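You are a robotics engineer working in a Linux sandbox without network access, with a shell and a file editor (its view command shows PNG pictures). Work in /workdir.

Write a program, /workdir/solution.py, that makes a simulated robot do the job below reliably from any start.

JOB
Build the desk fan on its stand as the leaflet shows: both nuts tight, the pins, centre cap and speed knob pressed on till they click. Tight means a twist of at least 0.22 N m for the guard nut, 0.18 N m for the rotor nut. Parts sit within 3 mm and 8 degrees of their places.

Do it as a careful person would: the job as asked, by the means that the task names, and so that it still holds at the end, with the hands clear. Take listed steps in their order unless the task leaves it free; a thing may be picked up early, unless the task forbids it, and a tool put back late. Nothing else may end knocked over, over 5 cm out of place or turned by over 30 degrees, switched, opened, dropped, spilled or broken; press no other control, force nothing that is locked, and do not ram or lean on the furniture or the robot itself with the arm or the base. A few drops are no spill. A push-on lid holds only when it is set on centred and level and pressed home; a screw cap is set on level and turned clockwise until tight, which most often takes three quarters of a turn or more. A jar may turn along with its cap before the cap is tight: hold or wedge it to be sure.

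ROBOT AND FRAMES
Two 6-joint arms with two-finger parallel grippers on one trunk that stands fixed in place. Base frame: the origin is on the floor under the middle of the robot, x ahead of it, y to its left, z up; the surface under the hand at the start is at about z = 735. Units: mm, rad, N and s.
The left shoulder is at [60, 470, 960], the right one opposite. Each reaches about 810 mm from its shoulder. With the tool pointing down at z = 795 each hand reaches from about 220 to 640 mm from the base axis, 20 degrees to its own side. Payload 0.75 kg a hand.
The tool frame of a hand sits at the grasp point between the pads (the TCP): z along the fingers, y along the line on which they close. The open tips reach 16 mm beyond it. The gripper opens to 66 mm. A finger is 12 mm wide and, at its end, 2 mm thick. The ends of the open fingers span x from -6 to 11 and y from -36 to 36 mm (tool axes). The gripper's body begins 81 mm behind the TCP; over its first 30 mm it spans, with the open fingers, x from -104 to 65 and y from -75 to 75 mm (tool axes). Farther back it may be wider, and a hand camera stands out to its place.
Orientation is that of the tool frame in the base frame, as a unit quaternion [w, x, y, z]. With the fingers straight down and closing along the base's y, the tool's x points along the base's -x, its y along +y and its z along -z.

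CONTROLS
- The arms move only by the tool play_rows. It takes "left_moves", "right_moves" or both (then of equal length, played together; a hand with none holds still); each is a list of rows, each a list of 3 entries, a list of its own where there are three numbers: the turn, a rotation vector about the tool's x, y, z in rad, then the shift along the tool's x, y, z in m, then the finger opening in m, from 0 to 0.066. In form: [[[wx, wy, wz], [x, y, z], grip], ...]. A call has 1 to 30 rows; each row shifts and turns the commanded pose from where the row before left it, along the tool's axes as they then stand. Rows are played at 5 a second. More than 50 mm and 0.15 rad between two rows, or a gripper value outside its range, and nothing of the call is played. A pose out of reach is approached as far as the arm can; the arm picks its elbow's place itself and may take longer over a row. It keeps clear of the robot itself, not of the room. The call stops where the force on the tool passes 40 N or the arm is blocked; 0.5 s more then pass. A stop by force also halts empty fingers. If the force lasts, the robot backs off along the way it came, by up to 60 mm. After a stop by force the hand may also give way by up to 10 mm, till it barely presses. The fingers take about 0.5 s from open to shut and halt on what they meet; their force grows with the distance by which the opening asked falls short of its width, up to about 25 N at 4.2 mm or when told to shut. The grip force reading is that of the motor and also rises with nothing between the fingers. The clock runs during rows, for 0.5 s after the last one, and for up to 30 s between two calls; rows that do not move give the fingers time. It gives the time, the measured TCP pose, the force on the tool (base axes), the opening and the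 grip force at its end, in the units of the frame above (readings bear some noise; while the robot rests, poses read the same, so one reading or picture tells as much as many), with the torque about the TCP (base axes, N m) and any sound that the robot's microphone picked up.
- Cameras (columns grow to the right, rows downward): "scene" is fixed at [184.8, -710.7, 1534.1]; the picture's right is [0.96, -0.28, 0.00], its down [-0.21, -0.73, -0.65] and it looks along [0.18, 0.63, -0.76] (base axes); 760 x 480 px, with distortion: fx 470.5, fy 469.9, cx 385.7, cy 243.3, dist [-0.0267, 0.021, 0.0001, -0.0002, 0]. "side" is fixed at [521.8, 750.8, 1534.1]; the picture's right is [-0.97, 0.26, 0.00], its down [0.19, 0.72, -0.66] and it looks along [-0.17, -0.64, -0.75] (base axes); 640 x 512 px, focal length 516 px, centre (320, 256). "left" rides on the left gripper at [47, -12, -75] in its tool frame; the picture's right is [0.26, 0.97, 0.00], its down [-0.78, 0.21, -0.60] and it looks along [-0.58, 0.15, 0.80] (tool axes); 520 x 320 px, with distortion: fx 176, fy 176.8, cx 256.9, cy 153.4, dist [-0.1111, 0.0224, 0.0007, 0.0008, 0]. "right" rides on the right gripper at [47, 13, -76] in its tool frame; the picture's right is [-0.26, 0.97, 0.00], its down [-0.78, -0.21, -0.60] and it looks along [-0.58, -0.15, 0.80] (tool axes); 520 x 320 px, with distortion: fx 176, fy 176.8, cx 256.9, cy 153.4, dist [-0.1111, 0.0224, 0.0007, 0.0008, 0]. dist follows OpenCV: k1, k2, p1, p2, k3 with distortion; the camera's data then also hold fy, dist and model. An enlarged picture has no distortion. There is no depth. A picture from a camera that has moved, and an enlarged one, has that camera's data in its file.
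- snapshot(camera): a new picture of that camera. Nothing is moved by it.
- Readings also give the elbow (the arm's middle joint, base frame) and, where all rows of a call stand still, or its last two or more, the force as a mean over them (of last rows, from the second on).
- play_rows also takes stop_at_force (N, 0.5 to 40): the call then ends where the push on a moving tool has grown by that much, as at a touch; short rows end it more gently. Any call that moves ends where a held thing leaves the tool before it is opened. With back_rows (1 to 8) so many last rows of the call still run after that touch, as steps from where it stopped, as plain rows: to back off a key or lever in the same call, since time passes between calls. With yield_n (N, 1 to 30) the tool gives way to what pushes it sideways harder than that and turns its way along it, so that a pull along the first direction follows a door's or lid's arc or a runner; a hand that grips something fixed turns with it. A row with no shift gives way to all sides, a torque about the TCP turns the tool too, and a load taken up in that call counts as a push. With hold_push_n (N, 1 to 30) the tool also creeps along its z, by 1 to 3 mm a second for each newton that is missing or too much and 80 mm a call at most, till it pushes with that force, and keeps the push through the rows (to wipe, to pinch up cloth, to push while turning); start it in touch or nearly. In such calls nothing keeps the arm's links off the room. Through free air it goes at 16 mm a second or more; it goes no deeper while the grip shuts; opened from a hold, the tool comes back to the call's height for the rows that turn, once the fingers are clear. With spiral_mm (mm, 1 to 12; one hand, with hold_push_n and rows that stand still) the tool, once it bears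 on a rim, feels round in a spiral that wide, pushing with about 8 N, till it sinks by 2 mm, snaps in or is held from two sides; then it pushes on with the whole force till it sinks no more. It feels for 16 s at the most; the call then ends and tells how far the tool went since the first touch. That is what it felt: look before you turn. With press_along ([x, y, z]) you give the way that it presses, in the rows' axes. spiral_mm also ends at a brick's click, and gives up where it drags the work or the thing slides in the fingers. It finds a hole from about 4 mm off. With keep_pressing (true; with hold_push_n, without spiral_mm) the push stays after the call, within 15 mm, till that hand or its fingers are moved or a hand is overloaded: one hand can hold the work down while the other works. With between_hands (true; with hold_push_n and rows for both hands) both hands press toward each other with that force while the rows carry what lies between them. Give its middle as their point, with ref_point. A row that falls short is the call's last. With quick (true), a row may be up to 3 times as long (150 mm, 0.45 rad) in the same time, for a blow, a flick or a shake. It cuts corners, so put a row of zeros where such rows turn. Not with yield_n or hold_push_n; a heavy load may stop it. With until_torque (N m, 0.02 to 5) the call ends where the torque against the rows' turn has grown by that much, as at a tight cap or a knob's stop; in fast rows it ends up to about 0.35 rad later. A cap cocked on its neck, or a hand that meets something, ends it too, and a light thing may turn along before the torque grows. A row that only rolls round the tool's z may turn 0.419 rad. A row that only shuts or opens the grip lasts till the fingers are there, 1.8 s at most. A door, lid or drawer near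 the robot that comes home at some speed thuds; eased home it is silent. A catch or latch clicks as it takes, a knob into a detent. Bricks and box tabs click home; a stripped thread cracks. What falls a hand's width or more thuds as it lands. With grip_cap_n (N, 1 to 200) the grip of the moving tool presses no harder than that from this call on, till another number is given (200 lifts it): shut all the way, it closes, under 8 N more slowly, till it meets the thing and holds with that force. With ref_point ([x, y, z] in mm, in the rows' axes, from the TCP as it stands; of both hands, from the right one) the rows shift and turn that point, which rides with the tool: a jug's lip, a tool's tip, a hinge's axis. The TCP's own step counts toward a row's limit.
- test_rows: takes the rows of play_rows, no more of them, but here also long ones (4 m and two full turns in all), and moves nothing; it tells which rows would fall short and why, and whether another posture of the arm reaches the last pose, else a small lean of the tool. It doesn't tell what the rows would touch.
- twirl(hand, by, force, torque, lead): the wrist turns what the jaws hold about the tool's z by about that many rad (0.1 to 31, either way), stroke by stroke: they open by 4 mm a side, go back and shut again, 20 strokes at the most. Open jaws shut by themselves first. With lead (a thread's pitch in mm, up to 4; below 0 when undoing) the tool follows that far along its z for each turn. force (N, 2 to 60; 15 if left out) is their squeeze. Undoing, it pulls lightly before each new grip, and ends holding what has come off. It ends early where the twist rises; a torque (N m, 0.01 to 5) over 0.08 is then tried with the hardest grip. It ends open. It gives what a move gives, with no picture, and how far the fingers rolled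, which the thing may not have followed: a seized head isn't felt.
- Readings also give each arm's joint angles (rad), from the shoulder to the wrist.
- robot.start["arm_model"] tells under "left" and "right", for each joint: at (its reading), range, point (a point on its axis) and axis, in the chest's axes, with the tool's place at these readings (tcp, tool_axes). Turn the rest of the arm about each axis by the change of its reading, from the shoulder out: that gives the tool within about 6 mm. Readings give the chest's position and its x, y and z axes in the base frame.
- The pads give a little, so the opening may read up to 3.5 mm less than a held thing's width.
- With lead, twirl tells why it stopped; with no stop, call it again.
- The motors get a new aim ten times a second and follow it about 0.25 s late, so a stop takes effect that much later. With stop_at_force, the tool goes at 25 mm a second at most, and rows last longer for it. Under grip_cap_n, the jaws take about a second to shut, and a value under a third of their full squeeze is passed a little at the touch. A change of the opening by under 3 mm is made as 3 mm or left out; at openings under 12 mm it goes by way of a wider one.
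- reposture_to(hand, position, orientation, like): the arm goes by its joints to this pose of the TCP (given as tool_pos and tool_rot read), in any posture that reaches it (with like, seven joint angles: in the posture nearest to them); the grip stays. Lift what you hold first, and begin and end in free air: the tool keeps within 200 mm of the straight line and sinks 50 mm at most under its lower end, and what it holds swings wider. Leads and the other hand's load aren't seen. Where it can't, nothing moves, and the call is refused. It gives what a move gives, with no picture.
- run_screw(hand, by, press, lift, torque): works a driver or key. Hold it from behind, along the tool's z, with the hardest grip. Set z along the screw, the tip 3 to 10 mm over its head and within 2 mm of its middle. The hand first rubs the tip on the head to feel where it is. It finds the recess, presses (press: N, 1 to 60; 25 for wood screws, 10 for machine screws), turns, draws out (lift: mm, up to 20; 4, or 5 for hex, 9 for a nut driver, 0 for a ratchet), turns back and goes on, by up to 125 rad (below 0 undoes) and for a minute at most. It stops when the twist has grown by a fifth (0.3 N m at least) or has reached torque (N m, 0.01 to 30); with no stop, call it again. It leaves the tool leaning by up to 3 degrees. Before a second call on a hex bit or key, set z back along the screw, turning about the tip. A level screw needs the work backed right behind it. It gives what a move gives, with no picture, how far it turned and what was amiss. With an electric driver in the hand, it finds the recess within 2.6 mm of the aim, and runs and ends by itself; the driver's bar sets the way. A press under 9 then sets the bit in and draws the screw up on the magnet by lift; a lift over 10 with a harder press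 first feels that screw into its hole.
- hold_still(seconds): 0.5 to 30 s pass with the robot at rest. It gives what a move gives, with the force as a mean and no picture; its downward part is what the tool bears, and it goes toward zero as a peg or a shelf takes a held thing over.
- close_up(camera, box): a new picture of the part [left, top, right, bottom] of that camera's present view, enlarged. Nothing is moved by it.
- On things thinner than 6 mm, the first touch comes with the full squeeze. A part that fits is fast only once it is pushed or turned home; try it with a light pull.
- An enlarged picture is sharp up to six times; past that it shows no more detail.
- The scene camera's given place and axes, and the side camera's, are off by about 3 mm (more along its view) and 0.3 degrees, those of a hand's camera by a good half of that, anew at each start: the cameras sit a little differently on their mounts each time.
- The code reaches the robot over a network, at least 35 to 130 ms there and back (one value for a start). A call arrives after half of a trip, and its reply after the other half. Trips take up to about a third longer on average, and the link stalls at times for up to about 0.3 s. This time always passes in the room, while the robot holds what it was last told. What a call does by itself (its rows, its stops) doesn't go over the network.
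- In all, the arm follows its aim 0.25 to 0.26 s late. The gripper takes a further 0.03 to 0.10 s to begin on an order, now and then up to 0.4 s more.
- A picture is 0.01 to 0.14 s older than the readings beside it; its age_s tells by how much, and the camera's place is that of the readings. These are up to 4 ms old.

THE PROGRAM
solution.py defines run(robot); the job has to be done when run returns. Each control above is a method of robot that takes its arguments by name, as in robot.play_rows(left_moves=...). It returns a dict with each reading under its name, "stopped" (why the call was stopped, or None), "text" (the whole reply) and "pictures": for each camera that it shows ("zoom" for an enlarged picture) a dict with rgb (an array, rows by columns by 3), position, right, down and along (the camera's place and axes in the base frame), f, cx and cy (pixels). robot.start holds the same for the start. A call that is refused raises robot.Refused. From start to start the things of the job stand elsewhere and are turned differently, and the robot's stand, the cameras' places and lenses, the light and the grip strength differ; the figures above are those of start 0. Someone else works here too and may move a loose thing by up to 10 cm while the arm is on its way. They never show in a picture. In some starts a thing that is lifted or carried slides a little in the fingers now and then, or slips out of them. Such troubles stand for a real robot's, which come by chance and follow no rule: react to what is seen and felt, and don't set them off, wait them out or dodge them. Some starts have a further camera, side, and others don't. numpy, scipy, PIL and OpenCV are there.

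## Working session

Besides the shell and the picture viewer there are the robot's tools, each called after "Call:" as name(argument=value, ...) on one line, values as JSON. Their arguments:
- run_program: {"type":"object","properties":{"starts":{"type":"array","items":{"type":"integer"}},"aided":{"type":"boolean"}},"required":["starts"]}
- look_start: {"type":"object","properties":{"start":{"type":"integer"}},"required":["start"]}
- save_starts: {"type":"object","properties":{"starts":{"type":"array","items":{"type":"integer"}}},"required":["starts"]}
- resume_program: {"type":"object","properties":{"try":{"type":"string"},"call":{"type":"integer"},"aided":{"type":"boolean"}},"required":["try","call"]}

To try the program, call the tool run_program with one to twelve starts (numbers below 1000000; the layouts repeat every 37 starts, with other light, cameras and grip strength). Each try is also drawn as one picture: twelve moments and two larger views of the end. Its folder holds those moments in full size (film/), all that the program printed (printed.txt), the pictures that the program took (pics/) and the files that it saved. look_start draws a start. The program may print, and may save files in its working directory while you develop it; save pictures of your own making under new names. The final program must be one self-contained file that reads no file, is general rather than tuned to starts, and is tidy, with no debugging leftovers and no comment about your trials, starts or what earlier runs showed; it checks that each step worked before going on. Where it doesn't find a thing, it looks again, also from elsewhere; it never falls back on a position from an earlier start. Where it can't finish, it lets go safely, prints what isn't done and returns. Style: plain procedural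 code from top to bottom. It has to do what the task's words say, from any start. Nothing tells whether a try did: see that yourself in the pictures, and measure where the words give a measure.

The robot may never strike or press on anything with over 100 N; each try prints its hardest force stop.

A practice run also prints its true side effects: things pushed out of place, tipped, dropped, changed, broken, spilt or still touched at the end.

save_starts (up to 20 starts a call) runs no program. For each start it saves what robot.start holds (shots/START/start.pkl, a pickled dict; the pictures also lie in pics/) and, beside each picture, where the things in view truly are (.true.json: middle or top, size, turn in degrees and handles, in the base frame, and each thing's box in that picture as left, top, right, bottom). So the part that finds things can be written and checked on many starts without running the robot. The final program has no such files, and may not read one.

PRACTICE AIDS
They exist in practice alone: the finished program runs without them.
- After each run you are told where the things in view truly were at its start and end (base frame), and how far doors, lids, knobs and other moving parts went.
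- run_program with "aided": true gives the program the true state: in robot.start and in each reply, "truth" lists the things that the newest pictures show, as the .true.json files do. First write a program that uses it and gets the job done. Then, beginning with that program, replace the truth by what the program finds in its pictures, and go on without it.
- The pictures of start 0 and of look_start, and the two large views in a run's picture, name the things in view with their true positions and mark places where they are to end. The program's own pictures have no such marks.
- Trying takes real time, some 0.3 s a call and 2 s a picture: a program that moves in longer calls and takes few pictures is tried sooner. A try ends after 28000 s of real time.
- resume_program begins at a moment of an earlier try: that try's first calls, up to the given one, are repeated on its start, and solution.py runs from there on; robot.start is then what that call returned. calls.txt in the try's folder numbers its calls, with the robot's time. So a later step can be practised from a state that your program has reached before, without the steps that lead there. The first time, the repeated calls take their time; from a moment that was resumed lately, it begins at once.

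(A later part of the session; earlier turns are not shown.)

```bash
cd /workdir; grep -E "=====|TROUBLE|RECALL|GONE|seed|grip |DONE|snap|PLAN" runs/055_start109/log.txt | cut -c1-170 | head -70; sed -n '/===== front guard/,/grip front/p' runs/055_start109/log.txt | grep "front guard m" | cut -c1-150; sed -n 1,60p runs/054_start109/log.txt | grep -E "stand" | cut -c1-150; sed -n 1,60p runs/054_start72/log.txt | grep -E "stand" | cut -c1-150
```

```text
1139.5 c1044 ===== front guard
1139.5 c1054   seed front guard [474. -52. 751.] 0.89 631
1139.5 c1054 PLAN front guard right cost 2.33 True [367.  87. 870.] tilt [28. 28.]
1152.3 c1061 grip front guard 42.0 [-0.12 -0.39 -0.09]
1158.5 c1071 TROUBLE out of the right arm's reach
1187.1 c1094 GONE []
1187.1 c1094 PLAN front guard right cost 2.33 True [361.  87. 870.] tilt [28. 28.]
1199.5 c1101 grip front guard 42.0 [-0.56 -0.7  -0.07]
1227.5 c1146 DONE front guard rel [  0.6    1.41 134.86] [   0.1    0.2 -179.5] [0.99 0.31 0.48] [True, True]
1227.5 c1146 ===== pin 1
1227.5 c1146 PLAN pin 1 right cost 2.91 True [398.  -6. 885.] tilt [36. 55.]
1250.0 c1153 grip pin 1 11.0 [-0.32 -0.02  0.25]
1279.8 c1190 TROUBLE made to lose it
1289.3 c1202 GONE ['pin 1']
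1289.3 c1212   seed pin [366.   7. 741.] 0.04 6
1295.4 c1219   seed pin [ 531. -167.  741.] 0.49 24
1301.4 c1225   seed pin [530. 145. 741.] 0.42 12
1384.5 c1307 RECALL pin 1 rel [-70.82  71.29 148.67] [  0.1  -0.1 120.6]
1384.5 c1307 PLAN approach right cost 0.15 15.000000000000018
1396.3 c1318   < play_rows None ['heard: snap']
1399.3 c1326 DONE pin 1 rel [-70.87  70.93 143.03] [  1.5   0.5 120.1] [ 0.3  -2.64  1.19] [True, False]
1399.3 c1326 ===== pin 2
1399.3 c1326 PLAN pin 2 right cost 3.93 True [269.  50. 885.] tilt [37. 55.]
1420.5 c1334 grip pin 2 11.2 [-1.67  0.49 -0.32]
1446.9 c1374 DONE pin 2 rel [ 70.04  71.61 149.54] [-1.   0.4 59.9] [1.18 4.1  1.1 ] [True, True]
1446.9 c1374 PLAN approach right cost 0.15 15.000000000000018
1458.4 c1382   < play_rows None ['heard: snap']
1461.4 c1390 DONE pin 2 rel [ 70.59  71.57 143.82] [-0.9  0.5 58.9] [ 1.06 -1.68  1.07] [True, False]
1461.4 c1390 ===== pin 3
1461.4 c1390 PLAN pin 3 right cost 5.04 False [ 350. -116.  741.] tilt [ 9. 10.]
1479.4 c1399 grip pin 3 11.2 [0.46 0.46 0.13]
1491.8 c1409 PLAN pin 3 left cost 2.93 True [323. 180. 884.] tilt [36. 54.]
1509.5 c1419 grip pin 3 11.4 [-1.45 -0.28 -0.19]
1537.3 c1459 DONE pin 3 rel [ 71.64 -69.5  149.61] [ -0.6   0.4 -59.8] [0.84 4.39 0.68] [True, True]
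1537.3 c1459 PLAN approach left cost 0.01 0.0
1551.0 c1468   < play_rows None ['heard: snap']
1553.5 c1476 DONE pin 3 rel [ 71.52 -69.45 143.74] [ -0.2  -0.3 -59.4] [ 0.82 -1.45  0.46] [True, False]
1553.5 c1476 ===== pin 4
1553.5 c1476 PLAN pin 4 right cost 5.04 False [ 324. -115.  741.] tilt [0. 1.]
1571.3 c1483 grip pin 4 11.2 [-1.57  0.36  0.87]
1585.4 c1493 PLAN pin 4 left cost 2.91 True [454. 126. 884.] tilt [36. 55.]
1601.6 c1501 grip pin 4 11.4 [-0.28  0.09  0.04]
1630.4 c1541 DONE pin 4 rel [-68.91 -69.6  145.27] [  -0.5    0.9 -105.5] [1.02 0.08 0.85] [True, False]
1630.4 c1541 PLAN approach left cost 0.01 0.0
1642.2 c1549   < play_rows None ['heard: snap']
1644.9 c1557 DONE pin 4 rel [-69.7  -70.02 145.  ] [  -0.5    0.6 -104.3] [ 0.62 -0.15  0.6 ] [True, False]
1644.9 c1557 ===== cap
1644.9 c1557 PLAN cap left cost 0.01 True [361.  89. 930.] tilt [0. 0.]
1655.0 c1564 grip cap 36.5 [-0.74  0.6   0.34]
1673.5 c1594   < play_rows None ['heard: snap']
1677.7 c1603 DONE cap rel [  0.52   0.93 194.89] [  0.2   0.2 165.8] [ 0.29 -0.35  0.21] [True, False]
1146.9 c1056   see 001 right front guard m0.53 n609 s13 BAD [ 3.3  5.1 -1.2] [ 0.4  0.8 -3.3]
1146.9 c1057   see 002 right front guard m0.84 n610 s1  [-0.2  0.5  6.4] [ 2.8  3.8 -0.1]
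1149.2 c1059   see 003 right front guard m0.81 n615 s0  [-0.  -0.  -0.3] [0.1 0.  0. ]
   0.0 c0 ===== stand
   6.5 c14   seed stand [510.  20. 831.] 0.9 433
   6.5 c15   see 003 scene stand m0.87 n759 s1  [ 0.1 -0.1  0.6] [0.3 0.1 0. ]
  17.5 c19   see 006 left stand m0.81 n307 s1  [10.1 -0.5  5.6] [ 1.  -2.3 -0.5]
  20.8 c23   see 009 left stand m0.80 n467 s0  [-0.1 -0.4  0.3] [-0.1  0.1  0. ]
  24.3 c28   see 013 left stand m0.89 n107 s2  [-0.   0.1  1.3] [-0.3  0.  -0. ]
  32.4 c32   see 015 right stand m0.83 n327 s2  [ 1.8 -8.7 -7.1] [-2.1  0.8 -1.6]
  35.8 c36   see 018 right stand m0.84 n456 s2  [2.4 0.5 0.6] [ 0.2 -0.2  0.2]
  39.0 c41   see 022 right stand m0.94 n95 s0  [ 0.   0.4 -0.1] [-0. -0.  0.]
   0.0 c0 ===== stand
   6.6 c14   seed stand [523.  20. 831.] 0.83 489
   6.6 c15   see 003 scene stand m0.92 n759 s0  [-1.5 -2.1  3.5] [ 0.1 -0.1 -0.1]
   6.6 c18   see 006 side stand m0.90 n715 s1  [-7.8  0.  -2.1] [-0.1  0.1  0.2]
  18.6 c22   see 009 left stand m0.82 n310 s1  [6.7 0.5 4.9] [ 0.9 -2.  -0.5]
  22.1 c26   see 012 left stand m0.83 n474 s0  [-0.   0.6 -1.4] [0.2 0.1 0. ]
  25.7 c31   see 016 left stand m0.88 n110 s3  [-0.3  0.2  1.5] [-0.3  0.  -0. ]
  33.5 c35   see 018 right stand m0.85 n326 s2  [ 1.5 -8.9 -7.1] [-2.1  0.7 -1.6]
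  37.1 c39   see 021 right stand m0.88 n458 s2  [ 1.7 -0.5  0.1] [-0.   0.1  0.1]
  40.3 c44   see 025 right stand m0.94 n94 s1  [-0.3  0.3  0.1] [-0.  -0.   0.1]
```

```bash
cd /workdir; cp -r dev/src dev/src_055; export OMP_NUM_THREADS=1; python dev/final.py; wc solution.py; wc -l dev/src/*; cat dev/final.py
```

```text
unused ['run']
2488 lines
  2488  15370 114492 solution.py
    24 dev/src/00_head.py
    96 dev/src/10_geometry.py
   113 dev/src/20_shapes.py
   136 dev/src/25_parts.py
   176 dev/src/30_fitting.py
    96 dev/src/40_kinematics.py
   114 dev/src/45_belief.py
   145 dev/src/50_motion.py
   123 dev/src/55_looking.py
   149 dev/src/57_survey.py
   342 dev/src/60_planning.py
   167 dev/src/65_finding.py
   180 dev/src/70_handling.py
   175 dev/src/75_site.py
   229 dev/src/80_mounting.py
   139 dev/src/85_nuts.py
   123 dev/src/90_job.py
  2527 total
# builds the tidy solution.py: the sources without their '# dev' lines
import glob,ast,builtins,sys,collections
txt=''.join(open(f).read() for f in sorted(glob.glob('/workdir/dev/src/*.py')))
txt='\n'.join(l for l in txt.split('\n') if not l.endswith('# dev')).rstrip()+'\n'
tree=ast.parse(txt)
for k,l in enumerate(txt.split('\n')):
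    if len(l)>120 or l!=l.rstrip(): print('long',k+1,l[:60])
top={n.name for n in tree.body if isinstance(n,(ast.FunctionDef,ast.ClassDef))}
for n in tree.body:
    if isinstance(n,ast.Assign): top|={x.id for t in n.targets for x in ast.walk(t) if isinstance(x,ast.Name)}
    if isinstance(n,(ast.Import,ast.ImportFrom)): top|={a.asname or a.name for a in n.names}
loads=collections.Counter(x.id for x in ast.walk(tree) if isinstance(x,ast.Name) and isinstance(x.ctx,ast.Load))
print('unused',[n for n in top if not loads[n]])
for f in tree.body:
    if isinstance(f,ast.FunctionDef):
        st={x.id for x in ast.walk(f) if isinstance(x,ast.Name) and isinstance(x.ctx,ast.Store)}|{x.arg for x in ast.walk(f) if isinstance(x,ast.arg)}|{x.name for x in ast.walk(f) if isinstance(x,(ast.FunctionDef,ast.ExceptHandler)) and x is not f and x.name}
        ld={x.id for x in ast.walk(f) if isinstance(x,ast.Name) and isinstance(x.ctx,ast.Load)}
        if st-ld-{'_'}: print('unused in',f.name,st-ld-{'_'})
        if ld-st-top-set(dir(builtins)): print('UNDEFINED in',f.name,ld-st-top-set(dir(builtins)))
open(sys.argv[1] if len(sys.argv)>1 else '/workdir/solution.py','w').write(txt);print(len(txt.splitlines()),'lines')
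```

```bash
cd /workdir; ls runs | tail -20; df -h /workdir | tail -1
```

```text
052_start36
052_start4321
052_start5000
052_start77777
053_start123456
053_start35
053_start4321
054_start103
054_start109
054_start234
054_start235
054_start236
054_start239
054_start35
054_start66
054_start69
054_start70
054_start71
054_start72
055_start109
/dev/vda        252G   13G   69G  16% /
```

```bash
cd /workdir; sed -n 1,620p solution.py
```

```text
"""Builds the desk fan as its leaflet shows."""
import itertools
from types import SimpleNamespace

import cv2
import numpy as np
from numpy.linalg import norm
from scipy.linalg import block_diag
from scipy.spatial import ConvexHull
from scipy.spatial.transform import Rotation

PI, DEG = np.pi, np.pi / 180
EDGE_NOISE = 1.0  # px
JOB = SimpleNamespace(robot=None, cov=np.zeros((0, 0)), table=735.0, edge=150.0, ground=None, walls=[], planned=[],
                      clicks=0, tried=[], mirages=[], brought=None)
ARMS = {}  # each hand's readings and what it was last told
CAMERAS = {}  # each camera's whole view
NODES = {}  # all that has a pose: the hands, the cameras and the parts


class Trouble(Exception):
    """A step did not go as planned."""


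# ---------------------------------------------------------------- poses (4 x 4, mm)

def rot(vector):
    return cv2.Rodrigues(np.array(vector, float))[0]


def rotvec(R):
    return Rotation.from_matrix(R[:3, :3]).as_rotvec()


def frame(p=(0, 0, 0), R=np.eye(3)):
    T = np.zeros((*np.shape(p)[:-1], 4, 4))
    T[..., :3, :3], T[..., :3, 3], T[..., 3, 3] = R, p, 1
    return T


def about_z(a):
    c, s, o = np.cos(a), np.sin(a), np.zeros_like(a)
    return np.array([[c, s, o], [-s, c, o], [o, o, o + 1]]).T


def about_y(a):
    return np.array([[np.cos(a), 0, np.sin(a)], [0, 1, 0], [-np.sin(a), 0, np.cos(a)]])


def upright(x=0.0, y=0.0, z=0.0, yaw=0.0):
    return frame((x, y, z), about_z(yaw))


def inv(T):
    return frame(-T[:3, :3].T @ T[:3, 3], T[:3, :3].T)


def apply(T, points):
    return np.asarray(points, float) @ T[:3, :3].T + T[:3, 3]


def moved(T, shift):
    return frame(T[:3, 3] + shift, T[:3, :3])


def raised(T, mm):
    return frame((0, 0, mm)) @ T


def nudged(T, step):
    """T shifted by step[:3] and turned about its own origin by step[3:], both in the outer axes."""
    return frame(T[:3, 3] + step[:3], rot(step[3:]) @ T[:3, :3])


def gap(A, B):
    """The step that nudges A to B."""
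    return np.r_[B[:3, 3] - A[:3, 3], rotvec(B[:3, :3] @ A[:3, :3].T)]


def unit(v):
    return v / np.maximum(norm(v, axis=-1, keepdims=True), 1e-9)


def wrap(angle, period=2 * PI):
    return (angle + period / 2) % period - period / 2


def yaw_of(T):
    return np.arctan2(T[1, 0] - T[0, 1], T[0, 0] + T[1, 1])


def lean_of(T):
    return np.arccos(np.clip(T[2, 2], -1, 1))


def righting(v):
    """The rotation vector that makes the direction v point up."""
    return unit(np.cross(v, (0, 0, 1)) + (0, 1e-6, 0)) * np.arccos(np.clip(unit(v)[2], -1, 1))


def spread(mm, deg):
    """The covariance of a pose from its standard deviations along and about the outer axes."""
    return np.diag(np.r_[np.ones(3) * mm, np.ones(3) * deg * DEG] ** 2)


def lever(arm):
    """How a nudge of one pose nudges another that rides at the end of the vector arm."""
    A = np.eye(6)
    A[:3, 3:] = np.cross(np.eye(3), arm).T
    return A


def carried(cov, arm):
    return lever(arm) @ cov @ lever(arm).T


def turned(cov, R):
    return block_diag(R, R) @ cov @ block_diag(R, R).T


# ---------------------------------------------------------------- shapes: edges to look for, solids that hide them

def new_shape():
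    return {"edges": np.zeros((0, 7)), "tubes": np.zeros((0, 10)), "blocks": []}


def circle(r, z, n=48, x=0.0, y=0.0):
    a = np.arange(n) * 2 * PI / n
    return np.c_[x + r * np.cos(a), y + r * np.sin(a), np.full(n, float(z))]


def rectangle(x0, x1, y0, y1, z):
    return np.array([[x0, y0, z], [x1, y0, z], [x1, y1, z], [x0, y1, z]], float)


def add_edges(shape, a, b, weight=1.0):
    a, b = np.atleast_2d(a), np.atleast_2d(b)
    shape["edges"] = np.r_[shape["edges"], np.c_[a, b, np.full(len(a), weight)]]


def add_loop(shape, points, weight=1.0):
    add_edges(shape, points, np.roll(points, -1, 0), weight)


def add_tube(shape, a, b, r, r_end=None, bore=0.0, weight=1.0):
    """A round solid from a to b; its outline is found anew for each viewpoint."""
    shape["tubes"] = np.r_[shape["tubes"], [[*a, *b, r, r if r_end is None else r_end, bore, weight]]]


def add_disc(shape, z0, z1, r, bore=0.0, x=0.0, y=0.0, weight=1.0, rims=(1.0, 1.0)):
    add_tube(shape, (x, y, z0), (x, y, z1), r, bore=bore, weight=weight)
    for z, w in zip((z0, z1), rims):
        for radius in (r, bore):
            if w * radius > 0:
                add_loop(shape, circle(radius, z, 96 if r > 40 else 40, x, y), w * weight)


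def add_block(shape, outline, rise, weights=(1.0, 1.0, 1.0)):
    """A convex prism; the weights are those of its foot, side and top edges."""
    top = outline + rise
    for w, a, b in zip(weights, (outline, outline, top), (np.roll(outline, -1, 0), top, np.roll(top, -1, 0))):
        if w > 0:
            add_edges(shape, a, b, w)
    up = unit(np.cross(outline - outline.mean(0), np.roll(outline, -1, 0) - outline).sum(0))
    normals = np.r_[unit(np.cross(np.roll(outline, -1, 0) - outline, rise)), [up, up]]
    on_face = np.r_[outline, [outline[0], top[0]]]
    normals *= np.sign(((on_face - (outline + top).mean(0) / 2) * normals).sum(1))[:, None]
    shape["blocks"].append(np.c_[normals, (normals * on_face).sum(1)])


def joined(*placed):
    """One shape from pairs of a shape and its pose."""
    whole = new_shape()
    for shape, T in placed:
        for key in ("edges", "tubes"):
            rows = shape[key]
            whole[key] = np.r_[whole[key], np.c_[apply(T, rows[:, :3]), apply(T, rows[:, 3:6]), rows[:, 6:]]]
        for planes in shape["blocks"]:
            normals = planes[:, :3] @ T[:3, :3].T
            whole["blocks"].append(np.c_[normals, planes[:, 3] + normals @ T[:3, 3]])
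    return whole


def repeated(shape, n, first=0.0):
    return joined(*[(shape, upright(yaw=first + k * 2 * PI / n)) for k in range(n)])


def outline_from(shape, eye):
    """The shape's edges together with the outlines of its tubes and of its rounded body as seen from eye."""
    t = shape["tubes"]
    axis = unit(t[:, 3:6] - t[:, :3])
    out = eye - t[:, :3]
    ahead = (out * axis).sum(1, keepdims=True)
    out = out - ahead * axis
    r_at_eye = t[:, 6:7] + (t[:, 7:8] - t[:, 6:7]) * ahead / norm(t[:, 3:6] - t[:, :3], axis=1, keepdims=True)
    cos = r_at_eye / np.maximum(norm(out, axis=1, keepdims=True), 1e-6)
    weight = t[:, 9:10] * (abs(cos) < 1)
    sides = []
    for sign in (-1, 1):
        n = cos * unit(out) + sign * np.sqrt(np.maximum(1 - cos ** 2, 0)) * np.cross(axis, unit(out))
        sides.append(np.c_[t[:, :3] + n * t[:, 6:7], t[:, 3:6] + n * t[:, 7:8], weight])
    if "body" in shape:
        sight = shape["body"] - eye
        flat = sight @ np.linalg.svd(sight, full_matrices=False)[2].T
        rim = shape["body"][ConvexHull(flat[:, 1:] / flat[:, :1]).vertices]
        sides.append(np.c_[rim, np.roll(rim, -1, 0), np.ones(len(rim))])
    return np.concatenate([shape["edges"]] + sides)


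def hidden(shape, points, eye, grow=-0.2):
    """Which points the shape's solids, grown by so many mm, hide from eye."""
    ray = eye - points
    out = np.zeros(len(points), bool)
    with np.errstate(all="ignore"):
        for planes in shape["blocks"]:
            rate = ray @ planes[:, :3].T
            t = (planes[:, 3] + grow - points @ planes[:, :3].T) / rate
            out |= np.where(rate < 0, t, 0).max(1, initial=0) < np.where(rate >= 0, t, 1).min(1, initial=1)
        t = shape["tubes"]
        axis, length = unit(t[:, 3:6] - t[:, :3]), norm(t[:, 3:6] - t[:, :3], axis=1)
        along, rate = points @ axis.T - (t[:, :3] * axis).sum(1), ray @ axis.T
        ends = (-grow - along) / rate, (length + grow - along) / rate
        a = (ray ** 2).sum(1)[:, None] - rate ** 2
        b = ((points * ray).sum(1)[:, None] - ray @ t[:, :3].T - along * rate) / a
        c = (points ** 2).sum(1)[:, None] - 2 * points @ t[:, :3].T + (t[:, :3] ** 2).sum(1) - along ** 2
        half = np.sqrt(b ** 2 - (c - (t[:, 6:8].min(1) + grow) ** 2) / a)
        enter = np.maximum(np.maximum(np.minimum(*ends), -b - half), 0)
        leave = np.minimum(np.minimum(np.maximum(*ends), -b + half), 1)
        half = np.sqrt(b ** 2 - (c - (t[:, 8] - grow) ** 2) / a)
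        through = (t[:, 8] > 0) & (enter > -b - half) & (leave < -b + half)
    return out | ((enter < leave) & ~through).any(1)


# ---------------------------------------------------------------- the parts (mm; z is the fan's axis, 0 at the foot)

def stand_shape():
    stand, vent, post = new_shape(), new_shape(), new_shape()
    arc = circle(34.1, 0, 16)
    corners = ((33.6, 30.6), (-33.6, 30.6), (-33.6, -100.6), (33.6, -100.6))
    foot = np.array([arc[(4 * k + i) % 16] + (x, y, 0) for k, (x, y) in enumerate(corners) for i in range(5)])
    add_block(stand, foot, (0, 0, 17.2), (0.5, 0, 1))
    add_disc(stand, 60, 93.7, 37.85, rims=(0, 1))
    add_block(stand, rectangle(-17.7, 17.7, -17.7, 17.7, 94.4), (0, 0, 3.3), (2, 2, 2))
    add_disc(stand, 97.7, 109.5, 16, rims=(0, 1), weight=2)
    add_disc(stand, 109.5, 118.7, 5.95, rims=(0, 0), weight=2)
    add_block(stand, rectangle(-4.2, 4.2, -4.2, 4.2, 118.7), (0, 0, 17.7), (1, 2, 1))
    add_disc(stand, 136.4, 166, 3.95, rims=(0, 0), weight=2)
    add_loop(stand, circle(3, 167, 24), 2)
    add_disc(stand, 19.2, 28.2, 2.95, y=-112.1, weight=3)
    add_loop(vent, rectangle(-1.55, 1.55, 71.5, 84.5, 38.2)[:, [2, 0, 1]])
    add_block(post, rectangle(40.7, 50.8, -13, 13, 19.2), (0, 0, 49.6), (0, 0.4, 0.4))
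    add_loop(post, circle(9.3, 51.6, 24)[:, [2, 0, 1]] + (0, 0, 54.5))
    return joined((stand, np.eye(4)), (repeated(vent, 18, 10 * DEG), np.eye(4)), (repeated(post, 2), np.eye(4)))


def guard_shape(centre, wire, lug_foot, lug_top):
    """The centre piece with 24 wires, each bent once, and four lugs."""
    spoke, lug = new_shape(), new_shape()
    for a, b in zip(wire, wire[1:]):
        add_tube(spoke, (a[0], 0, a[1]), (b[0], 0, b[1]), 1.06, weight=0.3)
    add_block(lug, rectangle(91, 109.55, -8.1, 8.1, lug_foot), (0, 0, lug_top - lug_foot - 1), (0, 0, 0))
    foot, top = (rectangle(91, 109.55, -8.1, 8.1, z) for z in (lug_foot, lug_top))
    add_edges(lug, np.r_[foot[:3], top[:3], foot[1:3]], np.r_[foot[1:], top[1:], top[1:3]], 3)
    for half, z in ((3.8, lug_top), (2.82, lug_top - 1)):
        add_loop(lug, rectangle(100 - half, 100 + half, -half, half, z), 2)
    return joined((centre, np.eye(4)), (repeated(spoke, 24, 7.5 * DEG), np.eye(4)),
                  (repeated(lug, 4, PI / 4), np.eye(4)))


def rear_guard_shape():
    shape = new_shape()
    add_disc(shape, 30.5, 44.5, 91.05, 86.9)
    add_tube(shape, (0, 0, 0), (0, 0, 3.5), 36.05, bore=23)
    add_loop(shape, circle(36.05, 3.5))
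    add_loop(shape, rectangle(-18.5, 18.5, -18.5, 18.5, 3.5), 3)
    return guard_shape(shape, ((36, 2.55), (77.8, 9.55), (88.4, 30.5)), 36.5, 44.5)


def front_guard_shape():
    shape = new_shape()
    add_disc(shape, 5, 17, 91.05, 86.9)
    add_disc(shape, 0.2, 5, 86, 83.4, rims=(0.5, 0), weight=0.5)
    add_loop(shape, circle(83.4, 5, 96), 0.5)
    add_disc(shape, 44.7, 60.5, 21.9, rims=(0.5, 1), weight=2)
    add_disc(shape, 60.5, 66.7, 4.85, weight=2)
    return guard_shape(shape, ((21.9, 47.9), (75.6, 38.2), (88.4, 17)), 5, 11)


def round_shape(r, height, bore=0.0, shoulder=1.0):
    shape = new_shape()
    add_disc(shape, 0, height, r, bore, rims=(1, shoulder))
    return shape


def turned_shape(hole, *profile):
    """A convex body of revolution with a hole in its foot, from rings (radius, height, weight). A ring of weight 0
    shows only in the outline."""
    shape = new_shape()
    add_loop(shape, circle(hole, 0, 24), 3)
    shape["body"] = np.concatenate([circle(r, z) for r, z, _ in profile])
    for r, z, weight in profile:
        add_loop(shape, circle(r, z), weight)
    for (r0, z0, _), (r1, z1, _) in zip(profile, profile[1:]):
        add_tube(shape, (0, 0, z0), (0, 0, z1), r0, r1, weight=0)
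    return shape


def cover_shape():
    shape = round_shape(26.05, 15)
    add_loop(shape, circle(4.4, 15, 24), 2)
    return shape


def hub_shape():
    shape, slot = round_shape(26.05, 18, shoulder=0), new_shape()
    add_loop(shape, rectangle(-4.35, 4.35, -4.35, 4.35, 18), 2)
    half = np.array([[13.5, 6, 18], [20.5, 6, 18], [20.5, 2.4, 18], [25.95, 2.4, 18], [25.95, 2.4, 3.9]])
    line = np.r_[half[::-1] * (1, -1, 1), half]
    add_loop(slot, line, 1.5)
    rim = circle(26.05, 18, 68)[1:17]
    add_edges(slot, rim[:-1], rim[1:], 1.5)
    return joined((shape, np.eye(4)), (repeated(slot, 4), np.eye(4)))


def blade_shape():
    """The root stands at the origin and the paddle points along x."""
    shape, paddle = new_shape(), new_shape()
    add_block(shape, rectangle(-3.2, 3.2, -5.55, 5.55, 0), (0, 0, 25.9), (2, 2, 2))
    add_block(shape, rectangle(3.2, 27.7, -1.77, 1.77, 0), (0, 0, 12.8), (0.5, 0.5, 1))
    outline = [(19.1, -17.5), (20.9, -19.9), (43.6, -27.4), (50.8, -25.8), (56.5, -19.7), (60.9, -12.4), (59.6, 6.8),
               (57.2, 11.9), (52.1, 15.5), (39.1, 17.4), (20.5, 7.3), (19.1, 5.2)]
    add_block(paddle, np.c_[outline, np.full(12, -0.56)], (0, 0, 1.12), (1, 0, 1))
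    return joined((shape, np.eye(4)), (paddle, frame((0, 0, 11.1), rot((21.4 * DEG, 0, 0)))))


def pin_shape():
    """The origin is under the head and the shank points down."""
    shape = round_shape(6.45, 11.6)
    add_disc(shape, -11, 0, 2.15, rims=(0, 0))
    add_tube(shape, (0, 0, -13.5), (0, 0, -11), 0.95, 2.15)
    add_loop(shape, circle(0.95, -13.5, 12))
    return shape


def rack_shape():
    shape = new_shape()
    add_block(shape, rectangle(-68, 68, -17.9, 17.9, 0), (0, 0, 18.5), (1e-3, 0, 0.5))
    shape["body"] = shape["edges"][:, :3]
    for x in (-51, -17, 17, 51):
        add_loop(shape, circle(2.8, 18.5, 16, x), 3)
    return shape


SHAPES = {
    "stand": stand_shape(), "knob": turned_shape(3.2, (13.1, 0, 0), (13.1, 13, 0), (12.6, 14.4, 0), (11.2, 15, 0)),
    "rear guard": rear_guard_shape(), "guard nut": round_shape(25.05, 12, 16.45), "spacer": round_shape(10, 10, 6.45),
    "hub": hub_shape(), "blade": blade_shape(), "cover": cover_shape(),
    "rotor nut": turned_shape(4.3, (14.05, 0, 0), (14.05, 15.5, 0.3), (8, 19.7, 0), (2, 21, 0)),
    "front guard": front_guard_shape(), "pin": pin_shape(), "rack": rack_shape(),
    "cap": turned_shape(5.1, (19, 0, 0), (19, 7.5, 0), (17.5, 10.3, 0.5))}
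ROUND = ("knob", "guard nut", "spacer", "cover", "rotor nut", "pin", "cap")
CLICKING = ("knob", "pin", "cap")
# kind: the other ways in which it may rest after a fall, each as the direction in it that then points up
FALLEN = {"knob": ((1, 0, 0), (0, 0, -1)), "spacer": ((1, 0, 0),), "rotor nut": ((1, 0, 0), (0, 0, -1)),
          "pin": ((0, 0, -1),),
          "blade": ((-0.11, -0.69, 0.71), (0.25, -0.97, 0), (0.48, 0.88, 0), (0.25, 0.92, -0.29), (-0.26, 0.34, -0.91))}
TIGHT = {"guard nut": 0.22, "rotor nut": 0.18}  # N m


# ---------------------------------------------------------------- fitting a shape's edges to pictures

def view_of(picture, pose=None):
    """A picture with its camera's pose (x right, y down, z along the view)."""
    if pose is None:
        axes = np.array([picture["right"], picture["down"], picture["along"]], float).T
        pose = frame(picture["position"], Rotation.from_matrix(axes).as_matrix())
    return {"rgb": picture["rgb"], "pose": pose, "f": picture["f"], "dist": picture.get("dist"),
            "centre": np.array([picture["cx"], picture["cy"]]) - 0.5, "size": np.array(picture["rgb"].shape[1::-1])}


def project(view, points):
    c = apply(inv(view["pose"]), points)
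    xy = c[..., :2] / np.maximum(c[..., 2:], 5.0)
    if view["dist"] is not None:
        r2 = np.minimum((xy ** 2).sum(-1, keepdims=True), 4.0)
        xy = xy * (1 + view["dist"][0] * r2 + view["dist"][1] * r2 ** 2)
    return xy * view["f"] + view["centre"]


def in_view(view, uv, border=3):
    return ((uv > border) & (uv < view["size"] - 1 - border)).all(-1)


def rays(view, uv):
    xy = (np.asarray(uv, float) - view["centre"]) / view["f"]
    return np.concatenate([xy, np.ones_like(xy[..., :1])], -1) @ view["pose"][:3, :3].T


def on_level(view, uv, z):
    eye, d = view["pose"][:3, 3], rays(view, uv)
    return eye + d * (z - eye[2]) / d[..., 2:]


def gradients(view):
    """Colour gradients relative to the brightness around them, and the strength that mere grain reaches."""
    if "gx" not in view:
        image = cv2.GaussianBlur(view["rgb"].astype(np.float32), (0, 0), 0.9)
        level = 32 * (cv2.blur(cv2.blur(image, (15, 15)), (15, 15)).mean(2, keepdims=True) + 40)
        view["gx"] = cv2.Scharr(image, -1, 1, 0) / level
        view["gy"] = cv2.Scharr(image, -1, 0, 1) / level
        strength = norm(view["gx"][::3, ::3], axis=2)
        view["grain"] = max(float(np.percentile(np.r_[strength[strength > 1e-6], 0], 40)), 0.003)
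    return view["gx"], view["gy"], view["grain"]


def edge_distances(view):
    """For each of eight directions, every pixel's distance to the nearest edge of about that direction."""
    if "distance" not in view:
        gx, gy, grain = gradients(view)
        xx, yy, xy = (gx * gx).sum(2), (gy * gy).sum(2), (gx * gy).sum(2)
        angle = 0.5 * np.arctan2(2 * xy, xx - yy)
        strength = np.minimum(np.sqrt(xx + yy) / grain, 300) * 100
        edges = cv2.Canny((strength * np.cos(angle)).astype(np.int16), (strength * np.sin(angle)).astype(np.int16),
                          330, 600, L2gradient=True) > 0
        view["distance"] = np.array([
            cv2.distanceTransform(np.uint8(~(edges & (abs(wrap(angle - k * PI / 8, PI)) < 0.36))), cv2.DIST_L2, 3)
            for k in range(8)])
    return view["distance"]


def sample(shape, X, view, screen=None, spacing=5.0, most=700):
    """Points on the shape's visible edges: place and direction in the shape's frame, and weight."""
    eye = apply(inv(X), view["pose"][:3, 3])
    edges = outline_from(shape, eye)
    a, b = project(view, apply(X, edges[:, :3])), project(view, apply(X, edges[:, 3:6]))
    near = ((np.maximum(a, b) > 0) & (np.minimum(a, b) < view["size"])).all(1) & (edges[:, 6] > 0)
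    length = np.minimum(norm(a - b, axis=1), 800) * near * np.sqrt(edges[:, 6])
    total = np.cumsum(length)
    marks = np.arange(spacing / 2, total[-1], max(spacing, total[-1] / (3 * most)))
    index = np.searchsorted(total, marks)
    share = (1 - (total[index] - marks) / length[index])[:, None]
    points = edges[index, :3] * (1 - share) + edges[index, 3:6] * share
    outer = apply(X, points)
    keep = np.flatnonzero(in_view(view, project(view, outer)) & (apply(inv(view["pose"]), outer)[:, 2] > 20))
    keep = keep[~hidden(shape, points[keep], eye)]
    if screen is not None:
        keep = keep[~hidden(screen, outer[keep], view["pose"][:3, 3], 0.3)]
    keep = keep[np.linspace(0, len(keep) - 1, min(most, len(keep))).astype(int)]
    index = index[keep]
    return {"P": points[keep], "D": unit(edges[index, 3:6] - edges[index, :3]), "w": np.sqrt(edges[index, 6]),
            "index": index, "share": share[keep]}


def imaged(marks, X, view):
    """Where the sampled points fall in the picture, their edges' normals, and how a nudge of X moves them."""
    points = apply(X, marks["P"])
    c = apply(inv(view["pose"]), points)
    depth = np.maximum(c[:, 2], 5.0)
    A = (np.eye(2, 3) - (c[:, :2] / depth[:, None])[:, :, None] * [0, 0, 1]) @ view["pose"][:3, :3].T
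    A *= (view["f"] / depth)[:, None, None]
    tangent = unit(np.einsum("nij,nj->ni", A, marks["D"] @ X[:3, :3].T))
    J = np.concatenate([A, np.cross((points - X[:3, 3])[:, None], A)], 2)
    return c[:, :2] / depth[:, None] * view["f"] + view["centre"], tangent[:, ::-1] * [1, -1], J


def nearest_edges(view, uv, normal, reach):
    """The offset of the likeliest edge along each normal, and how clear it is (0 to 1)."""
    gx, gy, grain = gradients(view)
    d = np.arange(-reach - 1, reach + 1.01, 0.5)
    slope = 0
    for aside in (-1.5, 0, 1.5):
        at = np.float32(uv[:, None] + d[:, None] * normal[:, None] + aside * (normal[:, ::-1] * [1, -1])[:, None])
        slope = slope + sum(cv2.remap(g, at, None, cv2.INTER_LINEAR) * normal[:, k, None, None]
                            for k, g in enumerate((gx, gy))) / 3
    g = cv2.GaussianBlur(norm(slope, axis=2), (3, 1), 0)
    before, here, after = g[:, :-2], g[:, 1:-1], g[:, 2:]
    clear = here ** 3 / (here ** 3 + (3.5 * grain) ** 3) * ((here >= before) & (here > after))
    k = (clear * here ** 0.3 * np.exp(-(d[1:-1] / reach) ** 2 * 1.5)).argmax(1)
    n = np.arange(len(uv))
    bend = np.minimum(before[n, k] - 2 * here[n, k] + after[n, k], -1e-9)
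    return d[1:-1][k] + np.clip(0.25 * (before[n, k] - after[n, k]) / bend, -0.5, 0.5), clear[n, k]


def search(shape, X, cov, views, screen=None, tries=1500):
    """The pose near X, within cov, whose edges lie closest to edges in the pictures."""
    random = np.random.default_rng(0)
    seen = [(view, sample(shape, X, view, screen, 4.0, 260 // len(views))) for view in views]
    seen = [(view, marks) for view, marks in seen if len(marks["w"]) > 3]
    if not seen:
        return X
    root = np.linalg.cholesky(cov + 1e-12 * np.eye(6))
    best, cloud = np.zeros(6), np.eye(6)
    for turn in range(6):
        z = best + random.standard_normal((tries * (3 if turn == 0 else 1), 6)) @ np.linalg.cholesky(cloud).T
        z[0] = best
        Y = nudged(X, root @ best)
        score, weight = 0, 0
        for view, marks in seen:
            uv, normal, J = imaged(marks, Y, view)
            shift = np.float32(J @ root).reshape(-1, 6) @ np.float32(z - best).T
            blur = np.clip(0.22 * np.sqrt((shift[:, :100] ** 2).mean()), 1.3, 9.0)
            u = np.clip(np.float32(uv[:, :1] + 0.5) + shift[0::2], 0, view["size"][0] - 1).astype(np.int32)
            v = np.clip(np.float32(uv[:, 1:] + 0.5) + shift[1::2], 0, view["size"][1] - 1).astype(np.int32)
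            way = np.round(np.arctan2(normal[:, 1], normal[:, 0]) * 8 / PI).astype(int) % 8
            distance = edge_distances(view)[way[:, None], v, u]
            score = score + marks["w"] @ (1 / (1 + (distance / blur) ** 2))
            weight += marks["w"].sum()
        order = np.argsort(0.002 * (z ** 2).sum(1) - score / weight)
        best = z[order[0]]
        away = z[order[:40]] - best
        cloud = 0.6 * away.T @ away / 40 + 0.04 * cloud
    return nudged(X, root @ best)


def refine(shape, X, prior, cov, views, screen=None, reaches=(5, 4, 3, 2.5, 2.5, 2.5)):
    """Least squares on the edge offsets. Gives the pose, what the pictures tell about it, and the share of the
    edges that was found."""
    stiffness = np.linalg.inv(cov + 1e-12 * np.eye(6))
    for turn, reach in enumerate(reaches):
        if turn in (0, 3):
            seen = [(view, sample(shape, X, view, screen)) for view in views]
        H, pull, found, count = np.zeros((6, 6)), np.zeros(6), 0.0, 0.0
        for view, marks in seen:
            if len(marks["w"]):
                uv, normal, J = imaged(marks, X, view)
                J = np.einsum("ni,nij->nj", normal, J)
                offset, clear = nearest_edges(view, uv, normal, reach)
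                w = marks["w"] * clear / (1 + (offset / (0.3 * reach)) ** 2) ** 2
                H += (J.T * w) @ J / EDGE_NOISE ** 2
                pull += (J.T * w) @ offset / EDGE_NOISE ** 2
                found += marks["w"] @ (clear * (abs(offset) < 1.3))
                count += marks["w"].sum()
        pull += H @ gap(prior, X)
        step = np.linalg.solve(H + stiffness, pull)
        X = nudged(prior, step)
    return {"pose": X, "info": H, "pull": pull, "match": found / max(count, 10.0), "count": count,
            "surprise": step @ stiffness @ step}


def fit(shape, X, cov, views, screen=None):
    """The better of the fits begun at X and at what a wide search finds."""
    fits = [refine(shape, Y, X, cov, views, screen) for Y in (X, search(shape, X, cov, views, screen))]
    return max(fits, key=lambda f: f["match"])


# ---------------------------------------------------------------- the arms' geometry

HANDS = ("left", "right")
SIDE = {"left": 1, "right": -1}
SHOULDER = {hand: np.array([60.0, 470.0 * SIDE[hand], 960.0]) for hand in HANDS}
UPPER_ARM, ELBOW_SET, FOREARM, WRIST_TO_TCP = 305.94, np.arctan2(60, 300), 300.0, 200.0
TIP = np.array([3.0, 0.0, 15.0])  # where the fingers pinch, in the tool's frame
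NAIL = np.array([7.0, 0.0, 16.0])  # the corner of the shut fingertips
LOWEST = np.array([-3.02, -1.78, 0.28, -3.02, 0.23, -3.02])
HIGHEST = np.array([3.02, 1.19, 3.02, 3.02, 2.12, 3.02])
SAG = np.array([0, -11, 3, 0, -2.5, 0]) / 1000  # a joint's aim less its reading, in the middle of its play
STIFFNESS = np.array([70, 250, 300, 20, 100, 5])  # N m / rad


def play_at(q):
    """How far each joint's aim may stray before friction lets it move; the shoulder's grows with its load."""
    reach = UPPER_ARM * np.sin(q[1] + ELBOW_SET) + FOREARM * np.sin(q[1] + q[2])
    return np.array([2, 1.7 + 0.026 * abs(reach), 6.4, 3, 3.6, 1.8]) / 1000


def linkage(hand, q):
    """The tool's pose, and a point on each joint's axis with the axis' direction."""
    s = -SIDE[hand]
    base = about_z(s * q[0])
    fore = base @ about_y(q[1] + q[2])
    rolled = fore @ about_z(s * q[3])
    R = rolled @ about_y(q[4]) @ about_z(s * q[5])
    elbow = SHOULDER[hand] + UPPER_ARM * (base @ about_y(q[1] + ELBOW_SET))[:, 2]
    wrist = elbow + FOREARM * fore[:, 2]
    points = np.array([SHOULDER[hand], SHOULDER[hand], elbow, wrist, wrist, wrist])
    axes = np.array([s * base[:, 2], base[:, 1], base[:, 1], s * fore[:, 2], rolled[:, 1], s * R[:, 2]])
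    return frame(wrist + WRIST_TO_TCP * R[:, 2], R), points, axes


def tool_at(hand, q):
    return linkage(hand, q)[0]


def jacobian(hand, q, point=None):
    """How each joint nudges a pose at point (the TCP if left out) that rides with the tool."""
    T, points, axes = linkage(hand, q)
    return np.r_[np.cross(axes, (T[:3, 3] if point is None else point) - points).T, axes.T]


def joints_for(hand, T):
    """The joint angles that put the tool at T, or at each of many poses; NaN where the arm is too short."""
    s = -SIDE[hand]
    x, y, z = np.moveaxis(T[..., :3, 3] - WRIST_TO_TCP * T[..., :3, 2] - SHOULDER[hand], -1, 0)
    cos = (x * x + y * y + z * z - UPPER_ARM ** 2 - FOREARM ** 2) / (2 * UPPER_ARM * FOREARM)
    bend, turn = np.arccos(np.where(abs(cos) <= 1, cos, np.nan)), np.arctan2(y, x)
    lean = np.arctan2(np.hypot(x, y), z) - np.arctan2(FOREARM * np.sin(bend), UPPER_ARM + FOREARM * cos)
    pitch = lean + bend
    along = np.stack([np.sin(pitch) * np.cos(turn), np.sin(pitch) * np.sin(turn), np.cos(pitch)], -1)
    across = np.stack([-np.sin(turn), np.cos(turn), 0 * turn], -1)
    M = np.stack([np.cross(across, along), across, along], -2) @ T[..., :3, :3]
    return np.stack([s * turn, lean - ELBOW_SET, bend + ELBOW_SET, s * np.arctan2(M[..., 1, 2], M[..., 0, 2]),
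                     np.arccos(np.clip(M[..., 2, 2], -1, 1)), s * np.arctan2(M[..., 2, 1], -M[..., 2, 0])], -1)


def pointing(p, yaw=0.0, tilt=0.0):
    """A tool pose with the fingers down; at yaw 0 they close along y, and tilt swings them toward +x."""
    return frame(p, about_z(yaw) @ about_y(PI - tilt))


def read_pose(reply, hand):
    w, x, y, z = reply[hand + "_tool_rot"]
    return frame(reply[hand + "_tool_pos"], Rotation.from_quat([x, y, z, w]).as_matrix())


def read_joints(reply, hand):
    return np.delete(np.array(reply[hand + "_joint angles"], float), 2)


def row_between(A, B, opening):
    step = inv(A) @ B
```

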